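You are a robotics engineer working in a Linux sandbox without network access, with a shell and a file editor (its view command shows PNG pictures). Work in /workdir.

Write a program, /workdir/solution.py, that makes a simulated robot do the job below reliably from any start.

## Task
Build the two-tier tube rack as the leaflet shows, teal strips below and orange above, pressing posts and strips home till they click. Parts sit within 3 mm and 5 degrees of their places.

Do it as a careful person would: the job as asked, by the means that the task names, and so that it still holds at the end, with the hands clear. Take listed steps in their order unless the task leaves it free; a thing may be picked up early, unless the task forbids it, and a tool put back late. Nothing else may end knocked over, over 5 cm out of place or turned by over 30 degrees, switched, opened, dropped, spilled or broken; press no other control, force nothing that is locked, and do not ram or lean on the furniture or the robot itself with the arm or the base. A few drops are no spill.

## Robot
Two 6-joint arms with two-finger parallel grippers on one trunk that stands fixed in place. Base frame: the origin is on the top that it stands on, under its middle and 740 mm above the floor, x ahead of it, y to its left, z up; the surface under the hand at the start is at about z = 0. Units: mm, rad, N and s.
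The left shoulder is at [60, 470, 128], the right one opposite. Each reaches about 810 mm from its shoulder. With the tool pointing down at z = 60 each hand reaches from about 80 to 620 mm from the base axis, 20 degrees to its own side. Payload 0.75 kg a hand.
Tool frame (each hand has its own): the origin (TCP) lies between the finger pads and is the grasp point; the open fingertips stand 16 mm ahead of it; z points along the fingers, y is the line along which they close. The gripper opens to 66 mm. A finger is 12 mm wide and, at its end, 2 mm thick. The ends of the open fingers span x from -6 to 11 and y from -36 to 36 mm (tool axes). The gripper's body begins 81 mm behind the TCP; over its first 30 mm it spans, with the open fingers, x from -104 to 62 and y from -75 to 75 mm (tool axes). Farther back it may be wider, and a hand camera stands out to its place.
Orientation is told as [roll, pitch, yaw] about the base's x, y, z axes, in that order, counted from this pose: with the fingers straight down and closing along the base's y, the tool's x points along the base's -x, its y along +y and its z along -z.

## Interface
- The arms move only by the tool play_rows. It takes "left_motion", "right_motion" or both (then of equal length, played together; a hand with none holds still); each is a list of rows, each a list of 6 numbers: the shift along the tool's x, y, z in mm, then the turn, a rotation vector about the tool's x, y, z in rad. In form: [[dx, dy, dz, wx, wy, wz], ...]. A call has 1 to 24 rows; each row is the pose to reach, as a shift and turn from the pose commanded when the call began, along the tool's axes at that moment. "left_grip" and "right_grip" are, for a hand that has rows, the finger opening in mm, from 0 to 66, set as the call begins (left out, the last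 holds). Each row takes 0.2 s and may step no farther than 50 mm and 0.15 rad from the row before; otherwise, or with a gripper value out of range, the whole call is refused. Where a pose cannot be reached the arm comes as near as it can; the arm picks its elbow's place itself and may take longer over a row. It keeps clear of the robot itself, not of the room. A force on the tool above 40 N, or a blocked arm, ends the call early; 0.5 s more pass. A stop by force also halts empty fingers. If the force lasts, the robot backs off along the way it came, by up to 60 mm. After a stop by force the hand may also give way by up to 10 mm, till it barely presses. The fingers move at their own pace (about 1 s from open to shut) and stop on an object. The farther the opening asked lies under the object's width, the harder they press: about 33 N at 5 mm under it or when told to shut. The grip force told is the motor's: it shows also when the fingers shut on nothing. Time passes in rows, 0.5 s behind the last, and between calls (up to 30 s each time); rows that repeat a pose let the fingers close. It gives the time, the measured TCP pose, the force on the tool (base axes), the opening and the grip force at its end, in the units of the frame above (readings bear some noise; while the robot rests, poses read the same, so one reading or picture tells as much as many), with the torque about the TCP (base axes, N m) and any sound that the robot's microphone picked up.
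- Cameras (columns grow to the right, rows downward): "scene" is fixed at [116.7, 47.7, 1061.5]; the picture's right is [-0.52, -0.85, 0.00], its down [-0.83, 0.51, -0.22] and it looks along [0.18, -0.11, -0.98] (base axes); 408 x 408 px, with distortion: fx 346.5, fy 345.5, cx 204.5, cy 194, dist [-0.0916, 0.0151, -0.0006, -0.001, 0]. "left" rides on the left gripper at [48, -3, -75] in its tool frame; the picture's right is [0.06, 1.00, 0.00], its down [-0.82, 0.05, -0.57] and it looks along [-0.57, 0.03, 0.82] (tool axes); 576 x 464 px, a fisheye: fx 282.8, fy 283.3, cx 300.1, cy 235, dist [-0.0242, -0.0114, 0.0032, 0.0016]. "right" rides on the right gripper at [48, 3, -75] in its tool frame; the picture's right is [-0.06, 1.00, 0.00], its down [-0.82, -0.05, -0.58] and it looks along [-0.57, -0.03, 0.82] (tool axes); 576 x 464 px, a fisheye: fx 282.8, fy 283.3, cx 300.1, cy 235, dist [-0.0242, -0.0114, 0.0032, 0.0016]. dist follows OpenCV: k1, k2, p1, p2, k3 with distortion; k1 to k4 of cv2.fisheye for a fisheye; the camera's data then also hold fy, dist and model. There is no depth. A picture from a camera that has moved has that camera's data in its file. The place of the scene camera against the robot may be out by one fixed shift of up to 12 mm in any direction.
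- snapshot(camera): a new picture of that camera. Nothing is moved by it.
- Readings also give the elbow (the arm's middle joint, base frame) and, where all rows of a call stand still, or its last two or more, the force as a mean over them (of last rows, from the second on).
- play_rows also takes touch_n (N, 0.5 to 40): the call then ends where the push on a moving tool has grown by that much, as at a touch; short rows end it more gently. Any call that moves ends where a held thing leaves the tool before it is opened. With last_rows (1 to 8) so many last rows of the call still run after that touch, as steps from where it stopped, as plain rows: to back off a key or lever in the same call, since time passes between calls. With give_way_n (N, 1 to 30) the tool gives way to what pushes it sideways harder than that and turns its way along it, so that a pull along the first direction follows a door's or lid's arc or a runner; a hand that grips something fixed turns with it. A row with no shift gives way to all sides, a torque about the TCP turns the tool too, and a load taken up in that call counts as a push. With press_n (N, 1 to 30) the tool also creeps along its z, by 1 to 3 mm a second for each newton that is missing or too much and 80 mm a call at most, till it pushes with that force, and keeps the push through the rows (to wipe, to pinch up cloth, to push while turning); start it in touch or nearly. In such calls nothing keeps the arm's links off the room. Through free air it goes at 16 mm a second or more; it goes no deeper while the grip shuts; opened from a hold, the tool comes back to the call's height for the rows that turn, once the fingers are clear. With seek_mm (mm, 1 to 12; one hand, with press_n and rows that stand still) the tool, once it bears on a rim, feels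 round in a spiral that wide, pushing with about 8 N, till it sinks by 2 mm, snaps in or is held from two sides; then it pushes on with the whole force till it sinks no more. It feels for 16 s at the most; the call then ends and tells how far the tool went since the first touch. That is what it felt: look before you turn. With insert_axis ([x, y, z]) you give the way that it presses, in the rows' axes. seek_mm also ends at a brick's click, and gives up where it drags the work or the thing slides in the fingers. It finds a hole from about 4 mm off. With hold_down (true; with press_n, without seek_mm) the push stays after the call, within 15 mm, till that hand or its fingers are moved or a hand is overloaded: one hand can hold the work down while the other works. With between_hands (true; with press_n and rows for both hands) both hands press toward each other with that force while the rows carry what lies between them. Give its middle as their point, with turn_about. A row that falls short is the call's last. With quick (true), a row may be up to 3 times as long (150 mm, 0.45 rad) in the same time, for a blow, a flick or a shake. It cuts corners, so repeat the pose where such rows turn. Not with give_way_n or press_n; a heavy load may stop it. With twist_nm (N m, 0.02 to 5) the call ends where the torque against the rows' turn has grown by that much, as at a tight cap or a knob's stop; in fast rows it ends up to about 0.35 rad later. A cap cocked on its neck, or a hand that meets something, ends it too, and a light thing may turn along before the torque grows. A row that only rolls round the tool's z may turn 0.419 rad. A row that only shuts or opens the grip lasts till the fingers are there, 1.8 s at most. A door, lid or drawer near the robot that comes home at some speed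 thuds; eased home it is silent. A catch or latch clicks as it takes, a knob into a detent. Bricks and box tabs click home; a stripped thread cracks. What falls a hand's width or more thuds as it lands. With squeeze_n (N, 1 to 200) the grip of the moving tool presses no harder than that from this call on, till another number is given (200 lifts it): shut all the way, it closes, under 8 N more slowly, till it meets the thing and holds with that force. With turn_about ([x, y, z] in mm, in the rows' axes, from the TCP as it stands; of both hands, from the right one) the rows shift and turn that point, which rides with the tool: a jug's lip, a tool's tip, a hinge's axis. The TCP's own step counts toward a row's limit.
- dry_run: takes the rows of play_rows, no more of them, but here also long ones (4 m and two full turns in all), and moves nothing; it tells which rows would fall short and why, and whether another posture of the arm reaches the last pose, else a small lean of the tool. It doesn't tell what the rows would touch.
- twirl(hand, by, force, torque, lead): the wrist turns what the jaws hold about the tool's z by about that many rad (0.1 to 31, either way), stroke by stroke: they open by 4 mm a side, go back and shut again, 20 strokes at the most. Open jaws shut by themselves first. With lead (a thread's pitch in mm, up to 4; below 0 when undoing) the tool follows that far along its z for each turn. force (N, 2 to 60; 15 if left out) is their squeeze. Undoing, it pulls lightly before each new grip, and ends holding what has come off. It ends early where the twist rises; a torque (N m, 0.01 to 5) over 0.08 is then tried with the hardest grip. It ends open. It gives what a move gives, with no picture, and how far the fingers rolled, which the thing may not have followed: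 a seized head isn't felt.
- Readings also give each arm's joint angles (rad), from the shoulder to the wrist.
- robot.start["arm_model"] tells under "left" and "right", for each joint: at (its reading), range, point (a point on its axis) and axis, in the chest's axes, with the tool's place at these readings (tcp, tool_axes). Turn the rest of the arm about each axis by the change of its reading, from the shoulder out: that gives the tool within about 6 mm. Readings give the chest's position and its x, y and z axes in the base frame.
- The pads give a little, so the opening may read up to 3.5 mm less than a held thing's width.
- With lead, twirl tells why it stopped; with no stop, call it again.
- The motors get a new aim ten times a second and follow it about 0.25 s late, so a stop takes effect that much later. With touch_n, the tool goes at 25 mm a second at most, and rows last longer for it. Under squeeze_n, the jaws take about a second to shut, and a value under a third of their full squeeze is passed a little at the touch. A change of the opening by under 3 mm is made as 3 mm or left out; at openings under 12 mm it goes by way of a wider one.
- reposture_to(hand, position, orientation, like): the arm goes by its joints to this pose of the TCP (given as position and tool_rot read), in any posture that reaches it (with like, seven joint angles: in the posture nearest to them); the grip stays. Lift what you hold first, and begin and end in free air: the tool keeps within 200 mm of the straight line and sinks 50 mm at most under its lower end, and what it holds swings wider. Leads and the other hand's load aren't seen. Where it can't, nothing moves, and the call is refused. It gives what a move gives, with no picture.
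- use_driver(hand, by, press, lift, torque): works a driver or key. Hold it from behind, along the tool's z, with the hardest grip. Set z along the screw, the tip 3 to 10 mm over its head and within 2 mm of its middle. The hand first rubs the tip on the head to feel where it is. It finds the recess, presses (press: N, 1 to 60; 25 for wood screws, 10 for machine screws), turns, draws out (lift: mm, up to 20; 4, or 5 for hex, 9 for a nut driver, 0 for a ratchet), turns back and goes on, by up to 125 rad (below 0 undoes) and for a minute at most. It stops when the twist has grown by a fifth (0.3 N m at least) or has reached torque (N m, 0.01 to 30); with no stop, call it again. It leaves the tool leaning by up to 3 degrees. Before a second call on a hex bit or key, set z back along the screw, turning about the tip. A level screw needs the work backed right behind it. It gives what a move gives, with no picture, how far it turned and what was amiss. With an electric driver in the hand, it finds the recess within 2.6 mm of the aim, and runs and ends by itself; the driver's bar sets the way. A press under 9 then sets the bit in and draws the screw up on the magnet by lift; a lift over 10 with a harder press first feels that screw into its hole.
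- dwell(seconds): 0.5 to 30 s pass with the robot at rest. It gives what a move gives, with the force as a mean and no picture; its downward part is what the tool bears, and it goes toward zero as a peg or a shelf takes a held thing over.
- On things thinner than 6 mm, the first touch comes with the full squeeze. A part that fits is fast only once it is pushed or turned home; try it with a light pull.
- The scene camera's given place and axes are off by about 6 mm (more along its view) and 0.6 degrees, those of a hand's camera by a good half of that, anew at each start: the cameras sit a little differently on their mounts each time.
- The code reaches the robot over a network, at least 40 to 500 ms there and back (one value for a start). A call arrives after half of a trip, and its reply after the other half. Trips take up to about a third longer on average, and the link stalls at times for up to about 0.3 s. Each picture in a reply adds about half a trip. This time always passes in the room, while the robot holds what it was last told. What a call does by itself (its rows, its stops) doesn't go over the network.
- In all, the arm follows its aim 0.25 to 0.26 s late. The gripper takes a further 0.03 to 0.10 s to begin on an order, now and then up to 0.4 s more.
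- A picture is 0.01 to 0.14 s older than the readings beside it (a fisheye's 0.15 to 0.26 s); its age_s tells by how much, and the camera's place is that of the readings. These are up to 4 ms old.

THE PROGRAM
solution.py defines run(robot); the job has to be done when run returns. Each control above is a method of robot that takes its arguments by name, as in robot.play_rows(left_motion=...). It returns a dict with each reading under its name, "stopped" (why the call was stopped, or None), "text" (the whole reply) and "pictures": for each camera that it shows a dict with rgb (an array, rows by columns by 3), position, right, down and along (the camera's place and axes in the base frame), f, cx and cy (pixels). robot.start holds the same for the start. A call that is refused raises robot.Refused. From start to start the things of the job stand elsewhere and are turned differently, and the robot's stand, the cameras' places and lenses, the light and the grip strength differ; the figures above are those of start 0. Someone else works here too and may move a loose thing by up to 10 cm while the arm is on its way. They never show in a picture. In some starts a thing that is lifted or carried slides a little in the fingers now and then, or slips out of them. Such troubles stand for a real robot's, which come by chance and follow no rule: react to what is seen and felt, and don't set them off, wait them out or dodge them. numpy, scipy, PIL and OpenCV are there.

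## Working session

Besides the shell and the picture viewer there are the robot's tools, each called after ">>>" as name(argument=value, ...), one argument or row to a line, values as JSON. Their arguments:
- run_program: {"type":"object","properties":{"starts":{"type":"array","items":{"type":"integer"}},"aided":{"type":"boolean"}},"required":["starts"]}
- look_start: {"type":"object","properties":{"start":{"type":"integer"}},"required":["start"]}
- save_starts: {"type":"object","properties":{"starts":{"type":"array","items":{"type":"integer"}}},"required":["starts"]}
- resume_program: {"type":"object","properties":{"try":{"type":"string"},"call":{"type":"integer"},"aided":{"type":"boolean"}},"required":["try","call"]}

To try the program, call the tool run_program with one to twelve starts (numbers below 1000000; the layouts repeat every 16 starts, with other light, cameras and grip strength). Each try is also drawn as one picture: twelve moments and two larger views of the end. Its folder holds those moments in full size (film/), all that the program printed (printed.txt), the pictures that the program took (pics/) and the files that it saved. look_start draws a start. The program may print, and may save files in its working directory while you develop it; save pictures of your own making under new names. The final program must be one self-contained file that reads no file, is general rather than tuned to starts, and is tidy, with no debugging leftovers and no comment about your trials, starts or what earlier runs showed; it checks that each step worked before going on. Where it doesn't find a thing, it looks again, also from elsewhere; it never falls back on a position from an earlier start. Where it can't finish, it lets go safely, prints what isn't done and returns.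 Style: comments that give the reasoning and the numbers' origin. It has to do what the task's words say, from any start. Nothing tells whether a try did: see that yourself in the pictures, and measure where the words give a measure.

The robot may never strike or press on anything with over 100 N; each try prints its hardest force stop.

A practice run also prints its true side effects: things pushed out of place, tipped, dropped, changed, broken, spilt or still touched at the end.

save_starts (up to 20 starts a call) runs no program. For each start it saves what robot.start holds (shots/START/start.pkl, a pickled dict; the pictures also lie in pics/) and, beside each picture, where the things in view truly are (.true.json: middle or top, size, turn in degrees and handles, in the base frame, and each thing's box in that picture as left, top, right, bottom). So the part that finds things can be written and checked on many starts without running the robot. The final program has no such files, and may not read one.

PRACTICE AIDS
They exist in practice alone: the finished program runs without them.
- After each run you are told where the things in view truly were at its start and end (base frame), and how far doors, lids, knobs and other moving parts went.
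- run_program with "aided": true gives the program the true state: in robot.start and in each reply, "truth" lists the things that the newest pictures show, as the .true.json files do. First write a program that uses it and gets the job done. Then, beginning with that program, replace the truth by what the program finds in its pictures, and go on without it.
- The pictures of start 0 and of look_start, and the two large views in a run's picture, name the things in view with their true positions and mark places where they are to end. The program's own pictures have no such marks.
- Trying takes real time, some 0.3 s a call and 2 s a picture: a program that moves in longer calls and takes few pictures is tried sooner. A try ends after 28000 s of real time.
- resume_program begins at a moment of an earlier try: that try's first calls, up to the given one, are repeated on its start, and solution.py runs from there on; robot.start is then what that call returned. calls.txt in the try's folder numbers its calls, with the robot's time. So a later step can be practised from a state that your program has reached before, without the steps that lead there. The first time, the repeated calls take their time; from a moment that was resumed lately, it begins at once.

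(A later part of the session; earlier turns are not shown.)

```bash
cd /workdir; ls runs | tail -12; grep "press\|eased\|refit\|DROP\|rests\|tipping\|pinched\|tipped\|SETBACK\|#STOP\|FAILED\|CRASH" runs/023_*/debug.txt | cut -c1-190 | head -150
```

```text
022_start54
022_start55
022_start56
022_start59
022_start60
022_start67
022_start68
022_start73
023_start51
023_start56
023_start68
023_start73
runs/023_start51/debug.txt:45     refit 0 [ 1.4  1.4 -0.3] [ 294.8 -410.3   70.6] [57.3  0. ]
runs/023_start51/debug.txt:47     refit 0 [-0.4  0.9  1. ] [ 294.4 -409.4   71.6] [57.3  0. ]
runs/023_start51/debug.txt:180       press 8 [-1.6 -2.2  0.4] [-3.8 -6.9  7.7] False
runs/023_start51/debug.txt:181       eased [0.8 0.7 1.6] False 11.2
runs/023_start51/debug.txt:185     refit 0 [ 0.4 -0.1 -0.4] [473.  114.8  70.6] [57.3  0. ]
runs/023_start51/debug.txt:196       press 8 [ 1.9 -0.1  1.5] [2.4 2.8 9.4] False
runs/023_start51/debug.txt:197       press 12 [ 2.2 -0.8  1.3] [ 5.4 10.2 13.4] False
runs/023_start51/debug.txt:198       press 16 [ 1.8 -1.2  0.2] [ 3.8  8.3 17. ] True
runs/023_start51/debug.txt:199       eased [-5.3 -8.2  0.5] True 0.0
runs/023_start51/debug.txt:206     refit 0 [ 0.8  0.8 -0.2] [ 340.  -410.7   70.8] [57.3  0. ]
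runs/023_start51/debug.txt:208     refit 0 [-0.4 -0.8  1.8] [ 339.6 -411.5   72.6] [57.3  0. ]
runs/023_start51/debug.txt:214 SETBACK the fingers did not get down beside the part
runs/023_start51/debug.txt:222     refit 0 [ 0.3 -0.4  0.3] [ 431.9 -411.6   71.2] [57.3  0. ]
runs/023_start51/debug.txt:224     refit 0 [ 0.  -0.1  0.3] [ 432.  -411.8   71.5] [57.3  0. ]
runs/023_start51/debug.txt:248       press 8 [-0.5 -0.8  2.1] [-2.6 -5.8  7.2] False
runs/023_start51/debug.txt:249       eased [-0.9 -2.2  1.4] False 11.2
runs/023_start51/debug.txt:253     refit 0 [ 0.  -0.3  0.2] [298.7 105.9  71.2] [57.3  0. ]
runs/023_start51/debug.txt:260       press 8 [0.  1.2 0.6] [1.7 1.2 9.3] False
runs/023_start51/debug.txt:261       press 12 [-1.6  1.2  0.6] [ 2.5  5.9 14.4] False
runs/023_start51/debug.txt:262       press 16 [-0.3  0.2 -0.5] [ 3.6  4.2 18.9] True
runs/023_start51/debug.txt:263       eased [-4.2 -9.4 -1.7] True 0.0
runs/023_start51/debug.txt:268     refit 0 [0.2 0.5 1.5] [ 339.7 -410.8   72.4] [57.3  0. ]
runs/023_start51/debug.txt:270     refit 0 [ 0.4  0.1 -0.1] [ 340.1 -410.7   72.4] [57.3  0. ]
runs/023_start51/debug.txt:276 SETBACK the fingers did not get down beside the part
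runs/023_start51/debug.txt:284     refit 0 [0.6 0.4 1.3] [ 386.  -410.7   72.3] [57.3  0. ]
runs/023_start51/debug.txt:286     refit 0 [-0.4 -0.2  0.1] [ 385.6 -410.8   72.4] [57.3  0. ]
runs/023_start51/debug.txt:306       press 8 [-0.3  0.   1.9] [0.9 1.2 9.9] False
runs/023_start51/debug.txt:307       eased [-3.1 -2.2  1.5] False 11.2
runs/023_start51/debug.txt:311     refit 0 [ 0.  -0.2  0.1] [483.3 -95.2  71.1] [57.3  0. ]
runs/023_start51/debug.txt:318       press 8 [0.9 0.6 1.3] [-4.5 -3.7  6.5] False
runs/023_start51/debug.txt:319       press 12 [0.8 0.2 0.7] [ 7.6  6.3 17.4] False
runs/023_start51/debug.txt:320       press 16 [ 0.4  0.3 -0.2] [-6.1 -5.2 12.3] True
runs/023_start51/debug.txt:321       eased [9.4 7.3 7.9] True 0.0
runs/023_start51/debug.txt:326     refit 0 [-0.5  0.4  1.2] [ 339.2 -410.8   72.1] [57.3  0. ]
runs/023_start51/debug.txt:328     refit 0 [ 0.5 -0.1 -0.3] [ 339.7 -410.8   71.9] [57.3  0. ]
runs/023_start51/debug.txt:355       press 8 [ 0.  -1.7  2.3] [-0.8 -1.2 11. ] False
runs/023_start51/debug.txt:356       eased [-1.1 -0.5  4.2] False 11.2
runs/023_start51/debug.txt:360     refit 0 [ 0.4 -0.3  0. ] [ 309.5 -104.    71. ] [57.3  0. ]
runs/023_start51/debug.txt:365       press 8 [-0.1  1.2  1.8] [-2.4 -4.6  7.7] False
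runs/023_start51/debug.txt:366       press 12 [0.1 0.9 0.5] [-1.7 -3.2 12.6] True
runs/023_start51/debug.txt:367       eased [-6.2 -7.4 -1.4] True 0.0
runs/023_start51/debug.txt:372     refit 0.91 [-0.5  0.7  0.4] [ 171.1 -241.9    1.4] [ 0.1 -0.5]
runs/023_start51/debug.txt:374     refit 0.71 [ 0.5  0.8 -0.9] [ 171.6 -241.1    0.5] [-0.2 -0.4]
runs/023_start51/debug.txt:378 DROP rail 77 5.866127141367384 78
runs/023_start51/debug.txt:379   #STOP stopped in row 17 (right hand): the force on the tool passed its limit at 40 N (the readings are from after the stop); the commanded pose is now the me
runs/023_start51/debug.txt:379 SETBACK stopped in row 17 (right hand): the force on the tool passed its limit at 40 N (the readings are from after the stop); the commanded pose is now the me
runs/023_start51/debug.txt:393     refit 0.83 [-0.6  0.3  0.4] [ 164.  -161.     0.6] [ 0.1 -0.3]
runs/023_start51/debug.txt:395     refit 0.71 [ 0.6  0.1 -0.4] [ 164.6 -160.9    0.3] [ 0.3 -0.4]
runs/023_start51/debug.txt:400 DROP rail 82 13.815924037357307 78
runs/023_start51/debug.txt:401   #STOP stopped in row 24 (right hand): the force on the tool passed its limit at 40 N (the readings are from after the stop); the commanded pose is now the me
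runs/023_start51/debug.txt:401 SETBACK stopped in row 24 (right hand): the force on the tool passed its limit at 40 N (the readings are from after the stop); the commanded pose is now the me
runs/023_start51/debug.txt:412     refit 0.87 [ 1.  -0.   0.1] [165.9 -81.9   0.5] [0.1 0.7]
runs/023_start51/debug.txt:414     refit 0.89 [-0.2  0.1 -0.6] [165.7 -81.9  -0. ] [0.1 0.8]
runs/023_start51/debug.txt:418 DROP rail 79 8.892609248371787 78
runs/023_start51/debug.txt:419   #STOP stopped in row 24 (right hand): the force on the tool passed its limit at 40 N (the readings are from after the stop); the commanded pose is now the me
runs/023_start51/debug.txt:419 SETBACK stopped in row 24 (right hand): the force on the tool passed its limit at 40 N (the readings are from after the stop); the commanded pose is now the me
runs/023_start51/debug.txt:430     refit 0.84 [-0.4  0.1 -0.5] [ 165.2 -160.4    0.4] [0.2 0.2]
runs/023_start51/debug.txt:432     refit 0.73 [ 0.6  0.1 -0.4] [ 165.9 -160.3   -0.1] [0.2 0.2]
runs/023_start51/debug.txt:436 DROP rail 74 4.133673154263899 78
runs/023_start51/debug.txt:447     rests 0 [5057 4825 4469 4546 4576 4684] [ 139.8 -275.6    0.6]
runs/023_start51/debug.txt:449     refit 0.7 [-2.4 -1.2  0.5] [ 137.3 -276.8    1.1] [ 0.1 -0.3]
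runs/023_start51/debug.txt:451     refit 0.51 [-0.5 -0.9  0.6] [ 136.8 -277.7    1.7] [ 0.1 -0.4]
runs/023_start51/debug.txt:455 DROP rail 69 1.051204735581041 78
runs/023_start56/debug.txt:46     refit 0 [ 2.1  0.3 -0.6] [ 369.6 -548.2   70.4] [57.3  0. ]
runs/023_start56/debug.txt:48     refit 0 [-0.1  0.7  1.4] [ 369.5 -547.5   71.7] [57.3  0. ]
runs/023_start56/debug.txt:90       press 8 [-2.7 -3.1  1.2] [3.1 9.3 8.8] False
runs/023_start56/debug.txt:91       eased [-1.1 -2.4 -0.4] False 11.2
runs/023_start56/debug.txt:95     refit 0 [ 0.   0.2 -0.1] [437.3  46.1  70.9] [57.3  0. ]
runs/023_start56/debug.txt:102       press 8 [ 0.2 -0.2  1.5] [2.7 5.9 9.3] False
runs/023_start56/debug.txt:103       press 12 [ 0.4 -1.2  1.2] [-3.1 -8.9  9.1] False
runs/023_start56/debug.txt:104       press 16 [-1.  -0.5  0.7] [ 0.1 -0.9 14. ] True
runs/023_start56/debug.txt:105       eased [-0.8  0.   2.1] True 0.0
runs/023_start56/debug.txt:111     refit 0 [0.9 1.3 0.1] [ 413.5 -537.2   71.2] [57.3  0. ]
runs/023_start56/debug.txt:113     refit 0 [-0.4  0.1  1. ] [ 413.1 -537.1   72.2] [57.3  0. ]
runs/023_start56/debug.txt:138       press 8 [-0.7 -1.8  0.7] [ -3.1 -10.4   5.6] False
runs/023_start56/debug.txt:139       eased [-3.7 -9.9 -1.6] False 11.2
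runs/023_start56/debug.txt:143     refit 0 [ 0.3 -0.4  0.4] [262.7  41.3  71.4] [57.3  0. ]
runs/023_start56/debug.txt:150       press 8 [1.3 0.4 1.9] [0.8 1.5 9. ] False
runs/023_start56/debug.txt:151       press 12 [ 2.1 -0.4  1.2] [-0.2 -0.8 11.4] False
runs/023_start56/debug.txt:152       press 16 [ 0.2 -0.2  0.1] [-2.  -7.5 12.8] True
runs/023_start56/debug.txt:153       eased [-0.2 -0.3  3.5] True 0.0
runs/023_start56/debug.txt:159     refit 0 [-0.6  1.2  0.8] [ 502.2 -516.7   71.8] [57.3  0. ]
runs/023_start56/debug.txt:161     refit 0 [0.2 0.3 0.4] [ 502.3 -516.3   72.3] [57.3  0. ]
runs/023_start56/debug.txt:204       press 8 [-0.4 -3.4  0.2] [ 2.6  0.8 11.2] False
runs/023_start56/debug.txt:205       eased [-7.4 -7.7  0. ] False 11.2
runs/023_start56/debug.txt:209     refit 0 [-0.3  0.   0. ] [ 443.  -163.6   71. ] [57.3  0. ]
runs/023_start56/debug.txt:216       press 8 [1.8 1.6 1.1] [ 4.8  3.6 13.1] False
runs/023_start56/debug.txt:217       press 12 [1.  0.9 1.5] [-2.6 -3.4 13.8] False
runs/023_start56/debug.txt:218       press 16 [0.7 1.2 0.5] [-1.1 -1.6 16.5] True
runs/023_start56/debug.txt:219       eased [1.6 1.8 6. ] True 0.0
runs/023_start56/debug.txt:224     refit 0 [-0.9  0.9  0.9] [ 457.2 -527.    71.9] [57.3  0. ]
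runs/023_start56/debug.txt:226     refit 0 [0.2 0.1 0. ] [ 457.4 -526.9   71.9] [57.3  0. ]
runs/023_start56/debug.txt:359       press 8 [-1.3 -4.2  2.3] [-0.6 -1.7 10.6] False
runs/023_start56/debug.txt:360       eased [-0.9 -1.3  4.1] False 11.2
runs/023_start56/debug.txt:364     refit 0 [0.2 0.5 0. ] [ 269.6 -168.3   71. ] [57.3  0. ]
runs/023_start56/debug.txt:372       press 8 [2.1 1.1 2.3] [-1.  -2.4 11.6] False
runs/023_start56/debug.txt:373       press 12 [2.2 1.2 1.1] [-0.1  1.1 14.7] True
runs/023_start56/debug.txt:374       eased [-2.2 -2.9  3.3] True 0.0
runs/023_start56/debug.txt:380     refit 0.66 [-1.2  0.9  0.5] [ 431.6 -347.4    1. ] [ 0.3 -0.5]
runs/023_start56/debug.txt:382     refit 0.61 [-0.  -0.4 -0.7] [ 431.6 -347.7    0.3] [ 0.5 -0.5]
runs/023_start56/debug.txt:386 DROP rail 79 11.64095133159622 10
runs/023_start56/debug.txt:388   #STOP stopped in row 15 (right hand): the force on the tool passed its limit at 41 N (the readings are from after the stop); the commanded pose is now the me
runs/023_start56/debug.txt:388 SETBACK stopped in row 15 (right hand): the force on the tool passed its limit at 41 N (the readings are from after the stop); the commanded pose is now the me
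runs/023_start56/debug.txt:398     refit 0.87 [ 0.2 -0.6 -0.6] [ 130.1 -161.3   -0.2] [0.3 0.3]
runs/023_start56/debug.txt:400     refit 0.94 [ 0.5  0.7 -0.1] [ 130.6 -160.6   -0.3] [0.2 0.6]
runs/023_start56/debug.txt:404 DROP rail 67 0.724494668224388 10
runs/023_start56/debug.txt:415     rests 90 [4310 4412 4864 4825 4536 4400] [ 195.8 -306.7    0. ]
runs/023_start56/debug.txt:415     tipping [17.7  inf 17.7  inf 17.5  inf 17.5  inf 17.9  inf 17.9  inf]
runs/023_start56/debug.txt:417   #STOP stopped in row 4 (right hand): the force on the tool passed its limit at 41 N (the readings are from after the stop); the commanded pose is now the mea
runs/023_start56/debug.txt:417 SETBACK stopped in row 4 (right hand): the force on the tool passed its limit at 41 N (the readings are from after the stop); the commanded pose is now the mea
runs/023_start56/debug.txt:422     rests 90 [3975 4041 4283 4161 3986 3891] [ 197.  -306.1    0. ]
runs/023_start56/debug.txt:422     tipping [17.7  inf 17.7  inf 17.5  inf 17.5  inf 17.9  inf 17.9  inf]
runs/023_start56/debug.txt:424   #STOP stopped in row 4 (right hand): the force on the tool passed its limit at 43 N (the readings are from after the stop); the commanded pose is now the mea
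runs/023_start56/debug.txt:424 SETBACK stopped in row 4 (right hand): the force on the tool passed its limit at 43 N (the readings are from after the stop); the commanded pose is now the mea
runs/023_start56/debug.txt:429     rests 90 [3997 4078 4667 4598 4241 4272] [ 194.9 -305.8    0. ]
runs/023_start56/debug.txt:429     tipping [17.7  inf 17.7  inf 17.5  inf 17.5  inf 17.9  inf 17.9  inf]
runs/023_start56/debug.txt:434     pinched 13.3 [ 43.4 -14.9   4.3]
runs/023_start56/debug.txt:435     tipped [42.1  3.  32. ] [1.3 2.2 1.9]
runs/023_start56/debug.txt:441     rests 0 [ 618  419   -5   19 -114  -10] [ 168.4 -324.4    0. ]
runs/023_start56/debug.txt:443     refit 0.61 [-2.5 -3.  -1.1] [ 165.9 -327.4   -1.1] [ 0.7 -0.5]
runs/023_start56/debug.txt:445     refit 0.09 [ 0.5 -0.5  0.5] [ 166.4 -327.8   -0.6] [ 0.4 -0.6]
runs/023_start56/debug.txt:450 DROP rail 83 15.706372328988907 10
runs/023_start56/debug.txt:452   #STOP stopped in row 11 (right hand): the force on the tool passed its limit at 40 N (the readings are from after the stop); the commanded pose is now the me
runs/023_start56/debug.txt:452 SETBACK stopped in row 11 (right hand): the force on the tool passed its limit at 40 N (the readings are from after the stop); the commanded pose is now the me
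runs/023_start68/debug.txt:45     refit 0 [-0.4  0.2  0.3] [ 439.8 -442.3   71.2] [57.3  0. ]
runs/023_start68/debug.txt:47     refit 0 [0.5 0.  0.5] [ 440.3 -442.3   71.7] [57.3  0. ]
runs/023_start68/debug.txt:84       press 8 [-1.6 -2.7  2.6] [ -5.4 -10.4   5.9] False
runs/023_start68/debug.txt:85       eased [2.8 4.2 2.1] False 11.5
runs/023_start68/debug.txt:89     refit 0 [-0.6 -0.1  0. ] [456.5  91.6  71. ] [57.3  0. ]
runs/023_start68/debug.txt:98       press 8 [ 2.  -2.4  1.2] [-1.6 -2.6  9. ] False
runs/023_start68/debug.txt:99       press 12 [ 2.1 -2.6  1.5] [ 1.3  2.2 13.3] False
runs/023_start68/debug.txt:100       press 16 [ 0.5 -1.   0.7] [ 4.9  9.9 18.8] True
runs/023_start68/debug.txt:101       eased [0.5 2.7 3. ] True 0.0
runs/023_start68/debug.txt:107     refit 0 [-0.  -0.3  1.6] [ 394.1 -438.1   72.6] [57.3  0. ]
runs/023_start68/debug.txt:109     refit 0 [ 0.9 -0.2 -0.8] [ 395.  -438.3   71.8] [57.3  0. ]
runs/023_start68/debug.txt:141       press 8 [ 1.  -0.   3.4] [-3.  -5.7  6.6] False
runs/023_start68/debug.txt:142       eased [ 5.3 12.5  6.9] False 11.5
runs/023_start68/debug.txt:146     refit 0 [ 0.1 -0.1  0.1] [282.5  84.4  71.1] [57.3  0. ]
runs/023_start68/debug.txt:153       press 8 [-0.4 -0.2  0.9] [-1.2 -4.2  7.4] False
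runs/023_start68/debug.txt:154       press 12 [-0.1  0.4  0.9] [ 3.   8.  17.2] False
runs/023_start68/debug.txt:155       press 16 [ 0.3 -0.4 -0.1] [ 4.   7.8 18.8] True
runs/023_start68/debug.txt:156       eased [ -6.6 -15.4  -3.8] True 0.0
runs/023_start68/debug.txt:161     refit 0 [0.2 0.3 1. ] [ 302.9 -427.8   72. ] [57.3  0. ]
runs/023_start68/debug.txt:163     refit 0 [-0.4 -0.1 -0.1] [ 302.4 -428.    71.9] [57.3  0. ]
runs/023_start68/debug.txt:183       press 8 [-0.6 -0.1  2.9] [-10.1  -7.7   7.8] False
runs/023_start68/debug.txt:184       eased [-0.8 -0.9  5.3] False 11.5
runs/023_start68/debug.txt:188     refit 0 [0.  0.1 0.3] [ 465.2 -117.8   71.3] [57.3  0. ]
runs/023_start68/debug.txt:194       press 8 [1.3 2.3 1.8] [ 5.4  4.4 14. ] False
runs/023_start68/debug.txt:195       press 12 [0.3 1.9 1.6] [ 0.5  0.1 13.2] False
runs/023_start68/debug.txt:196       press 16 [-0.1  0.8  0.4] [-3.8 -4.  15.2] True
```

```bash
cd /workdir; wc -l src/*.py dev/*.py; cat dev/x_top.py
```

```text
   120 src/a_vis.py
   300 src/b_fit.py
   173 src/c_shapes.py
   350 src/d_arm.py
   327 src/e_find.py
   292 src/f_plan.py
   302 src/g_world.py
   568 src/h_job.py
     9 dev/a1.py
    14 dev/a2.py
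    12 dev/a3.py
     9 dev/a4.py
     6 dev/a5.py
    10 dev/a6.py
     7 dev/an1.py
    26 dev/an2.py
    13 dev/ba0.py
    44 dev/ba1.py
    18 dev/ba2.py
    19 dev/ba3.py
    47 dev/basic.py
     7 dev/build.py
    17 dev/cache.py
    42 dev/cal1.py
    11 dev/cal2.py
    19 dev/cases.py
    13 dev/clicks.py
     7 dev/d1.py
    39 dev/d2.py
    35 dev/d3.py
    35 dev/dist.py
    14 dev/drawing.py
    12 dev/drops.py
     9 dev/edit.py
    17 dev/env.py
    11 dev/f1.py
    38 dev/f2.py
    44 dev/f3.py
   274 dev/fit.py
    70 dev/geo.py
    26 dev/joints.py
    23 dev/kin.py
    16 dev/lay.py
    16 dev/mont.py
    13 dev/ortho.py
    28 dev/p1.py
    19 dev/p2.py
    12 dev/pic.py
    55 dev/replay.py
    54 dev/rod.py
    12 dev/s1.py
    27 dev/s2.py
    94 dev/shapes.py
    16 dev/slips.py
    14 dev/t1.py
    11 dev/t10.py
    31 dev/t2.py
    15 dev/t3.py
    25 dev/t4.py
    12 dev/t5.py
     7 dev/t6.py
    12 dev/t7.py
    26 dev/t8.py
     8 dev/t9.py
    32 dev/t_base.py
    63 dev/trace.py
    19 dev/tt.py
    18 dev/v1.py
    15 dev/v10.py
     9 dev/v11.py
    12 dev/v12.py
    14 dev/v13.py
    26 dev/v14.py
    17 dev/v15.py
    13 dev/v16.py
    13 dev/v17.py
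    15 dev/v2.py
    18 dev/v3.py
    11 dev/v4.py
    26 dev/v5.py
    23 dev/v6.py
    31 dev/v7.py
    16 dev/v8.py
    33 dev/v9.py
   105 dev/vis.py
    26 dev/x1.py
    41 dev/x2.py
    19 dev/x3.py
    26 dev/x4.py
    32 dev/x5.py
    43 dev/x_drop.py
    53 dev/x_top.py
  4721 total


def drop_rolled(job, thing, roll, height):
    starts = holds(job.arms, thing.kind, thing.place, job.relief(thing))
    plan = Plan(thing, starts, starts)
    if plan.cost > 20:
        return None
    plan = job.take(plan)
    arm = plan.arm
    job.lift(arm, 45)
    relief = job.relief()
    spots = job.free_spots(thing)
    wide = grid_of(np.linspace(-90, 90, 13), np.linspace(-50, 50, 6), [0])
    spots = spots[relief.depths(apply(spots, wide))[1] == 0]
    spots = np.r_[spots, spots @ pose(rotation=rot_z(np.pi))]
    goals = np.concatenate([shifted(spots, height * Z) @ pose(rotation=rot_x(k * roll)) @ inverse(arm.load.place) for k in (1, -1)])
    cost = pose_costs(arm, goals, 40, relief, 30) + 0.3 * np.abs(arm.joints(goals) - arm.q).sum(1)
    say("DROP", thing.kind, round(np.degrees(roll)), cost.min(), len(spots))
    job.travel(arm, arm.joints(goals[cost.argmin()]), hold=2)
    job.lost = Thing(thing.kind, arm.true_pose() @ arm.load.place)
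    arm.load = None
    arm.grip(50, 4)
    job.lift(arm, 60)
    return arm



_press_home = Job.press_home
def press_home(self, arm, target, keys):
    if arm.load.kind != "post":
        return _press_home(self, arm, target, keys)
    arm.press(apply(arm.load.place, keys).mean(0), apply(self.calibration.rack @ target, keys).mean(0), 8, 3.5)
    if not arm.clicked:
        self.press_top(arm, target)
    return True
Job.press_home = press_home

def run(robot):
    job = Job(robot)
    job.survey()
    STEPS[:] = STEPS[2:3]
    job.build()
    rng = np.random.default_rng(int(abs(job.calibration.rack[0, 3])))
    kind = "rail"
    thing = min(job.stock(kind), key=lambda t: Plan(t, *[holds(job.arms, t.kind, t.place, job.relief(t))] * 2).cost)
    for n in range(5):
        try:
            drop_rolled(job, thing, rng.uniform(1.15, 1.45), 45)
        except Setback as e:
            say("SETBACK", e)
            job.recover()
        job.search(kind, 2)
        thing = job.stock(kind)[-1]
```

```bash
cd /workdir; cat src/h_job.py | head -300
```

```text
# ---------------------------------------------------------------- the job

# How far above its seat a part first meets its pins, socket or posts; the points of it that must find them; and
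# the pitch at which to search for them, about as much as their tapers catch.
ENTRY = {"post": 20.0, "rail": POST_FOOT + POST_LENGTH - UPPER_FOOT, "teal strip": 9.0, "orange strip": 9.0}
KEY = {"post": POST_LENGTH / 2, "rail": POST_Y, "teal strip": PIN_Y, "orange strip": PIN_Y}
SEARCH_PITCH = {"post": 2.0, "rail": 1.4, "teal strip": 1.0, "orange strip": 1.0}
SPIRAL = np.array([np.sqrt(max(i - 1, 0)) * 0.65 * pointing(2.4 * i, np.pi / 2) for i in range(12)])
FINGERTIPS = np.array([(3.3, 0, TIP)])
TIGHTEST = 24.0     # the cost of a pose at which the hand would be some 50 mm deep in something


def hold_doubt(hold, shifts, turns):
    """The covariance of a held part's pose, from shifts and from turns about the pads: each one sigma, in tool axes."""
    lever = hold[:3, 3] - [3.3, 0, 10]
    steps = [np.r_[shift, 0, 0, 0] for shift in shifts] + [np.r_[np.cross(turn, lever), turn] for turn in turns]
    steps = np.array(steps) @ np.kron(np.eye(2), hold[:3, :3])
    return steps.T @ steps


class Job(World):

    # ------------------------------------------------------------ choosing

    def choose(self, kind, seats):
        """The next move. All seats are shared out among the parts first, so that none is left with a bad match."""
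        if kind == "post" and (plan := self.clearing()):
            return plan
        rack, relief, things = self.calibration.rack, self.relief(), self.stock(kind)
        ends = [holds(self.arms, kind, rack @ seat, relief, seated=True) for seat in seats]
        starts = [holds(self.arms, kind, thing.place, self.relief(thing)) for thing in things]
        plans = [[Plan(thing, start, end, seat) for end, seat in zip(ends, seats)] for thing, start in zip(things, starts)]
        costs = np.array([[min(plan.cost, 40) - 5 * self.in_the_way(plan.thing) for plan in row] for row in plans])
        pairs = list(zip(*linear_sum_assignment(costs)))
        if kind == "post":      # the far ones first: the hand leans over the near sockets to reach them
            i, j = max(pairs, key=lambda p: np.linalg.norm((rack @ seats[p[1]])[:3, 3] - plans[p[0]][p[1]].arm.shoulder))
        else:
            i, j = min(pairs, key=lambda p: costs[p])
        plan = plans[i][j]
        say(kind, costs.min(1), plan.arm.side, plan.thing.place[:3, 3], "cost", round(plan.cost, 1), "seat", plan.seat[:3, 3], "grasp", *plan.grasp[:3, 2:].T)
        if plan.cost > 9:
            plan = min([plan] + self.relays(plan.thing, starts[i], ends[j]), key=lambda plan: plan.cost)
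            say("  relay", plan.seat is None, round(plan.cost, 1), plan.arm.side, plan.target[:3, 3])
        if not np.isfinite(plan.cost):
            raise Failed(f"a {kind} is out of reach")
        return plan

    def clearing(self):
        """A move for a part that lies so close to the rack that the hand would have no room once the rack is tall."""
        for kind, seats in STEPS[3:]:
            ends = holds(self.arms, kind, self.calibration.rack @ seats[0], self.relief(), seated=True)
            for thing in self.stock(kind):
                now, later = (holds(self.arms, kind, thing.place, self.relief(thing, finished)) for finished in (False, True))
                limit = min(Plan(thing, later, ends).cost, 40)
                if limit > Plan(thing, now, ends).cost + 6:
                    plans = [plan for plan in self.relays(thing, now, ends) if plan.cost < limit]
                    say("  clearing", kind, thing.place[:3, 3], round(limit, 1), [round(plan.cost) for plan in plans][:3])
                    if plans:
                        return min(plans, key=lambda plan: plan.cost)

    def on_rack(self, thing):
        return (np.abs(apply(inverse(self.calibration.rack), thing.line(5))[:, :2]) < [122, 104]).all(1).any()

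    def in_the_way(self, thing):
        """Whether it lies on something else, or on the rack."""
        return self.on_rack(thing) or (thing.kind == "tube" and thing.place[2, 3] > 9 and not self.cradled(thing))

    def free_spots(self, thing):
        """Places on the bare table where this part could lie with 20 mm to spare."""
        spots = np.array([pose((x, y, TUBE_RADIUS * (thing.kind in RODS)), rot_z(turn)) for x, y, turn in grid_of(
            np.arange(130, 560, 35), np.arange(-440, 441, 40), np.radians([0, 45, 90, 135]))])
        footprint = grid_of(np.linspace(-0.5, 0.5, 17) * thing.length, [-12, 12], [0])
        return spots[self.relief(thing).depths(apply(spots, footprint) * [1, 1, 0])[2] == 0]

    def relays(self, thing, starts, ends):
        """Moves to a free spot of the table, from where another grasp or the other arm can take it to its seat."""
        relief, plans = self.relief(thing, finished=True), []
        for place in self.rng.permutation(self.free_spots(thing))[:60 * (thing.kind != "post")]:
            between = holds(self.arms, thing.kind, place, relief)
            plans.append(Plan(thing, starts, between))
            plans[-1].cost += Plan(Thing(thing.kind, place), between, ends).cost + 3
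        return plans

    # ------------------------------------------------------------ taking

    def lose(self, thing, reason):
        self.loose.remove(thing)
        self.lost = thing
        raise Setback(reason)

    def refit(self, thing, shot, afresh=False):
        """Fits a loose part against the camera as the readings place it, so that the arm's errors cancel."""
        kind, place, share = thing.kind, upright(thing.kind, thing.place), 0
        if thing.standing:      # its ring tells little about its height, which the block fixes
            cov = spread(1.2, 5, 5, 0, 0, 0) if afresh else spread(1.2, 1.5, 1.5, 0, 0, 0)
        elif afresh:
            cov = spread(8, 8, 10, 0, 0.08, 0.04) if kind in RODS else spread(4, 4, 5, 0.02, 0.05, 0.03)
        else:                   # between two postures, the readings' errors differ by about a millimetre
            cov = thing.cov + spread(1.1, 1.1, 0.8, 0.005, 0.005, 0.005)
        places = [place]
        if not thing.standing and not self.on_rack(thing):      # the rack is no ground to trace a part against
            traced, share = trace_bar(shot, kind, place, 90 * afresh, 2 + 10 * afresh)
            if afresh and share > 0.4 and kind != "rail":       # a rail is too tall to be traced on one plane
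                places.append(traced)
        if kind in RODS and not thing.standing:
            fits = [fit_rod(shot, place, cov, thing.length, 25 if afresh else 14, 10 if afresh else 7) for place in places]
            place, cov, share, ends = max(fits, key=lambda fit: fit[3])
            place[2, 3] = max(place[2, 3], TUBE_RADIUS - 3)       # on the table, but for the readings' errors
            thing.ends = ends + thing.ends * (not afresh)
            there = share > (0.25 if self.on_rack(thing) else 0.45)
        else:
            # A rail's pockets face the other way if that explains clearly more edges.
            trials = [Thing(kind, places[-1] @ pose(rotation=rot_z(turn)), cov) for turn in FACINGS[kind]]
            for trial in trials:
                trial.cov = align(shot, shot.camera, np.zeros((6, 6)), [trial] + self.scenery(thing), shot.mask, 3)[1][6:12, 6:12]
            trial = trials[-1] if trials[-1].evidence > 1.1 * trials[0].evidence else trials[0]
            cov = trial.cov
            place, there = trial.place, share > 0.35 or trial.seen > 11 and trial.support > (0.33 if thing.standing else 0.45)
            say("      edges", trial.seen, *[round(t.support, 2) for t in trials])
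        say("    refit", round(share, 2), place[:3, 3] - thing.place[:3, 3], place[:3, 3], np.degrees(place[2, :2]))
        if not there:
            self.lose(thing, f"a {kind} is no longer where it was")
        thing.place, thing.cov = place, cov

    def measure(self, arm, thing, near):
        """Looks at a part from afar; once more if it has moved, for then the picture may not show all of it.

        A tube may lie aslant on other things, which only shows from two sides.
        """
        for _ in range(3):
            before = thing.place[:3, 3].copy()
            if thing.standing:
                self.refit(thing, self.look(arm, before + np.outer([45, 65], Z), near, 140), True)
            elif thing.kind in RODS:
                across = upright(thing.kind, thing.place)[:3, 1]
                for k in (1, -1):
                    self.refit(thing, self.look(arm, thing.line(5), near, 190, 30 * (0.3 * k * across - Z)), k > 0)
            else:
                self.refit(thing, self.look(arm, thing.line(5), near, 200), True)
            if np.linalg.norm(thing.place[:3, 3] - before) < 20:
                break

    def turn_up(self, arm, thing, grasp):
        """A fallen strip or rail may rest on another side. Its outline from two sides tells; pushes tip it back."""
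        for _ in range(4):
            areas, near = 0, arm.joints(thing.place @ grasp)
            for k in (1, -1):
                shot = self.look(arm, thing.line(5), near, 200, 30 * (0.3 * k * thing.place[:3, 1] - Z))
                found = match_outlines(shot, thing.kind, thing.place)
                areas = areas + np.array([area for area, _ in found])
                thing.place = found[areas.argmax()][1]
            roll, _, corners = resting_ways(thing.kind, thing.place)[areas.argmax()]
            say("    rests", round(np.degrees(roll)), areas.astype(int), thing.place[:3, 3])
            if roll == 0 or areas.max() < 1000:     # the last: it is not here, as the next look will find
                return
            self.tip_over(arm, thing, np.sign(roll), corners)

    def tip_over(self, arm, thing, k, corners):
        """Turns a part over its lower edge on the side k. A strip is pushed there by its upper side, with the fingers
        shut and leaning back, for they flare. A rail would only slide: it is pinched by a pin, and the hand turns with it."""
        rail, side = thing.kind == "rail", corners[:, 1].max()
        pivot = k * (k * corners[corners[:, 2] < 0.5, 1]).max() * Y
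        if rail:
            touches, opening, sweep = [(x, -k * (side + 3.5), 4.5) for x in (PIN_Y, -PIN_Y)], 28, 1.2
            hands = [rot_x(k * lean) @ rot_z(turn) @ DOWN for lean in (0.5, 0.35, 0.65) for turn in (np.pi / 2, -np.pi / 2)]
        else:
            height = corners[:, 2].max() - 4.5
            touches, opening, sweep = [(0, -k * side, height)], 0, np.arctan2(side + k * pivot[1], height) + 0.45
            hands = [rot_x(k * lean) @ rot_z(turn) @ DOWN for lean in (0.4, 0.2, 0) for turn in (0, np.pi)]
        steps = [(-8 * k * Y, np.eye(3))] + [(2.5 * rail * angle * Z, rot_x(-k * angle)) for angle in np.linspace(0, sweep, 8)]
        ways = np.array([[thing.place @ pose(pivot + shift + turn @ (touch - pivot), turn @ R if rail else R) @ pose(-FINGERTIPS[0])
                          for shift, turn in steps] for R in hands for touch in touches])
        costs = pose_costs(arm, ways.reshape(-1, 4, 4), opening, self.relief(thing), 20).reshape(len(ways), -1).max(1)
        say("    tipping", costs)
        if costs.min() > TIGHTEST:
            raise Setback(f"there is no room to turn a {thing.kind} upright")
        tools = ways[(costs + np.linspace(0, 1, len(ways))).argmin()]
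        over = shifted(tools[0], 22 * Z)
        self.travel(arm, arm.joints(over), hold=2, grip=opening)
        arm.settle(over, FINGERTIPS, [2, 2, 4], 3)
        for tool in tools[:1 + rail]:
            arm.line(tool, pace=8, hold=1, free=False)
            arm.settle(tool, FINGERTIPS, [2, 2, 1.5], 3, BEARING)
        if rail:
            arm.grip(0, 4)
        say("    pinched", arm.opening, apply(inverse(thing.place), apply(arm.true_pose(), FINGERTIPS[0])))
        arm.follow(arm.joints(tools[1:]), hold=1, free=False)
        say("    tipped", apply(inverse(thing.place), apply(arm.true_pose(), FINGERTIPS[0])), arm.force)
        if rail:
            arm.grip(opening, 2)
        self.lift(arm)
        thing.place = thing.place @ pose(pivot + (10 if rail else 7) * k * Y)

    def take(self, plan):
        """Measures the part from afar and from close by, and grips it. Gives the plan as it was carried out."""
        arm, thing, kind = plan.arm, plan.thing, plan.thing.kind
        if thing.fallen and kind not in RODS:
            self.turn_up(arm, thing, inverse(thing.place) @ plan.source @ plan.grasp)
        self.measure(arm, thing, arm.joints(plan.source @ plan.grasp))
        relief = self.relief(thing)
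        plan = Plan(thing, holds([arm], kind, thing.place, relief), plan.ends, plan.seat)
        if plan.cost > TIGHTEST:
            raise Setback(f"the hand has no room to take a {kind}")
        thing.misses = thing.misses + 3 * (GRASPS[kind].poses[:, :3, 2] @ plan.grasp[:3, 2] > 0.99)
        turn = inverse(upright(kind, thing.place)) @ plan.source
        above = shifted(plan.source @ plan.grasp, 28 * Z)
        # Wide open, the fingers hide the least; but they may not have the room.
        roomy = relief.depths(apply(above, hand_points(66)))[1] == 0
        self.travel(arm, arm.joints(above), hold=2, grip=66 if roomy else min(plan.opening + 12, 66))
        self.refit(thing, arm.snapshot())
        if kind in RODS and not thing.standing and thing.ends < 3:      # of five: the close look shows only one
            self.lose(thing, f"the ends of a {kind} do not show")
        if (upright(kind, thing.place) @ turn)[:3, 0] @ plan.source[:3, 0] < 0:
            raise Setback("a rail lies the other way round")

        plan.source = upright(kind, thing.place) @ turn
        tool, strip = plan.source @ plan.grasp, "strip" in kind
        over = shifted(tool, (10 if strip else 18) * Z)
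        arm.line(over, grip=plan.opening, hold=3)
        arm.settle(over, FINGERTIPS, [1.1, 1.1, 4] if strip else [2, 2, 5], 4)
        arm.line(shifted(tool, -2.0 * strip * Z), pace=8, hold=1, free=not strip)
        arm.settle(shifted(tool, -0.8 * strip * Z), FINGERTIPS, [2.2, 2.2, 1.8 if strip else 1.0], 3, BEARING)
        miss = apply(arm.true_pose(), FINGERTIPS[0]) - apply(tool, FINGERTIPS[0])
        say("    at grasp", miss, arm.force, arm.opening)
        if np.abs(miss / [3.2, 3.2, 7 if kind == "rail" else 3.2]).max() > 1:      # a rail is tall enough to be held higher
            self.lose(thing, "the fingers did not get down beside the part")
        if arm.force[2] > BEARING:      # pressed on the table, the fingers would scrape as they close
            arm.send([arm.poised(arm.q)] * 2)
        for _ in range(2):      # the gripper may be late
            arm.grip(0, 3)
            say("    closed", arm.opening, arm.reply[arm.side + "_grip_force"], apply(arm.true_pose(), FINGERTIPS[0]) - apply(tool, FINGERTIPS[0]))
            if abs(arm.opening + 0.7 - plan.width) < 2:       # the pads give about 0.7 mm
                break
        else:
            arm.grip(min(plan.opening + 8, 66))
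            self.lose(thing, "the fingers did not close on the part")

        # Closing centres the part between the fingers and turns it into their plane.
        hold = inverse(arm.true_pose()) @ plan.source
        hold = pose(hold[:3, 3] * [1, 0, 1], rot_vec(np.cross(hold[:3, :3] @ plan.grasp[:3, 1], Y)) @ hold[:3, :3])
        along = hold[:3, 0]
        self.loose.remove(thing)
        doubt = hold_doubt(hold, np.diag([1.4, 0.3, 1.3]), [0.02 * along, 0.015 * Y, 0.006 * np.cross(along, Y)])
        arm.load = Thing(kind, hold, doubt, held=True)
        arm.load.misses, arm.load.source = thing.misses, plan.source
        return plan

    def lift(self, arm, by=LIFT):
        arm.follow([raised(arm, arm.q, h) for h in np.linspace(0, by, int(by / 15) + 2)[1:]])

    def release(self, arm):
        arm.load = None
        arm.grip(min(arm.opening + 11.5, 66), 2)
        self.lift(arm)

    def put_aside(self, arm):
        """A post goes back into the block; any other part to the nearest free spot that suits the way it is held."""
        load, place = arm.load, arm.load.source
        spots = self.free_spots(load)
        if len(spots) and not (load.kind == "post" and abs(place[2, 0]) > 0.8):
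            spots = np.r_[spots, spots @ pose(rotation=rot_z(np.pi))]
            tools = spots @ inverse(load.place)
            costs = pose_costs(arm, tools, arm.opening + 11.5, self.relief(), LIFT) + np.abs(arm.joints(tools) - arm.q).sum(1)
            place = spots[costs.argmin()] if np.isfinite(costs.min()) else place
        self.set_down(arm, place)

    def set_down(self, arm, place):
        """Puts the held part at a place off the rack."""
        load = arm.load
        self.travel(arm, arm.joints(shifted(place @ inverse(load.place), 32 * Z)), hold=1)
        self.sight_load(arm, arm.snapshot())
        tool = place @ inverse(load.place)
        arm.settle(shifted(tool, 28 * Z), load.line(), [1.2, 1.2, 4], 4)
        arm.line(shifted(tool, 4 * Z), pace=8, free=False)
        arm.sink(place[:3, 3], 9)
        self.loose.append(Thing(load.kind, upright(load.kind, arm.true_pose() @ load.place)))
        self.loose[-1].misses = load.misses
        self.release(arm)

    # ------------------------------------------------------------ placing

    def sight_load(self, arm, shot):
        """Fits the held part. It may have slid, mostly downward, and turned between the pads; so a wide search
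        is made as well, and counts if it explains clearly more edges."""
        load, down = arm.load, -arm.true_pose()[2, :3] * [1, 0, 1]
        creep = hold_doubt(load.place, [0.2 * X, 0.2 * Z], [0.003 * Y])
        slide = hold_doubt(load.place, [5 * down, 4 * X, 2 * Z], [0.06 * Y])
        fits = [Body(load.pieces, inverse(arm.mount) @ load.place, load.cov + more, carried=True) for more in (creep, slide)]
        for body in fits:
            body.cov = align(shot, shot.camera, np.zeros((6, 6)), [body] + self.scenery(), shot.mask, 3)[1][6:12, 6:12]
        slid = fits[1].support > 0.5 and fits[1].evidence > 1.1 * fits[0].evidence + 3.5
        say("    load", "SLID" * int(slid), *[(b.seen, round(b.support, 2), round(b.evidence), step_to(load.place, arm.mount @ b.place) * [1, 1, 1, 57, 57, 57]) for b in fits])
        load.place, load.cov = arm.mount @ fits[int(slid)].place, fits[int(slid)].cov

    def sight_both(self, arm):
        """A close picture of the held part over its seat; False if the rack does not show where it should."""
        shot = arm.snapshot()
        there = self.sight_rack(shot, least=14)     # the hand hides most of the rack, but the rest is near
```

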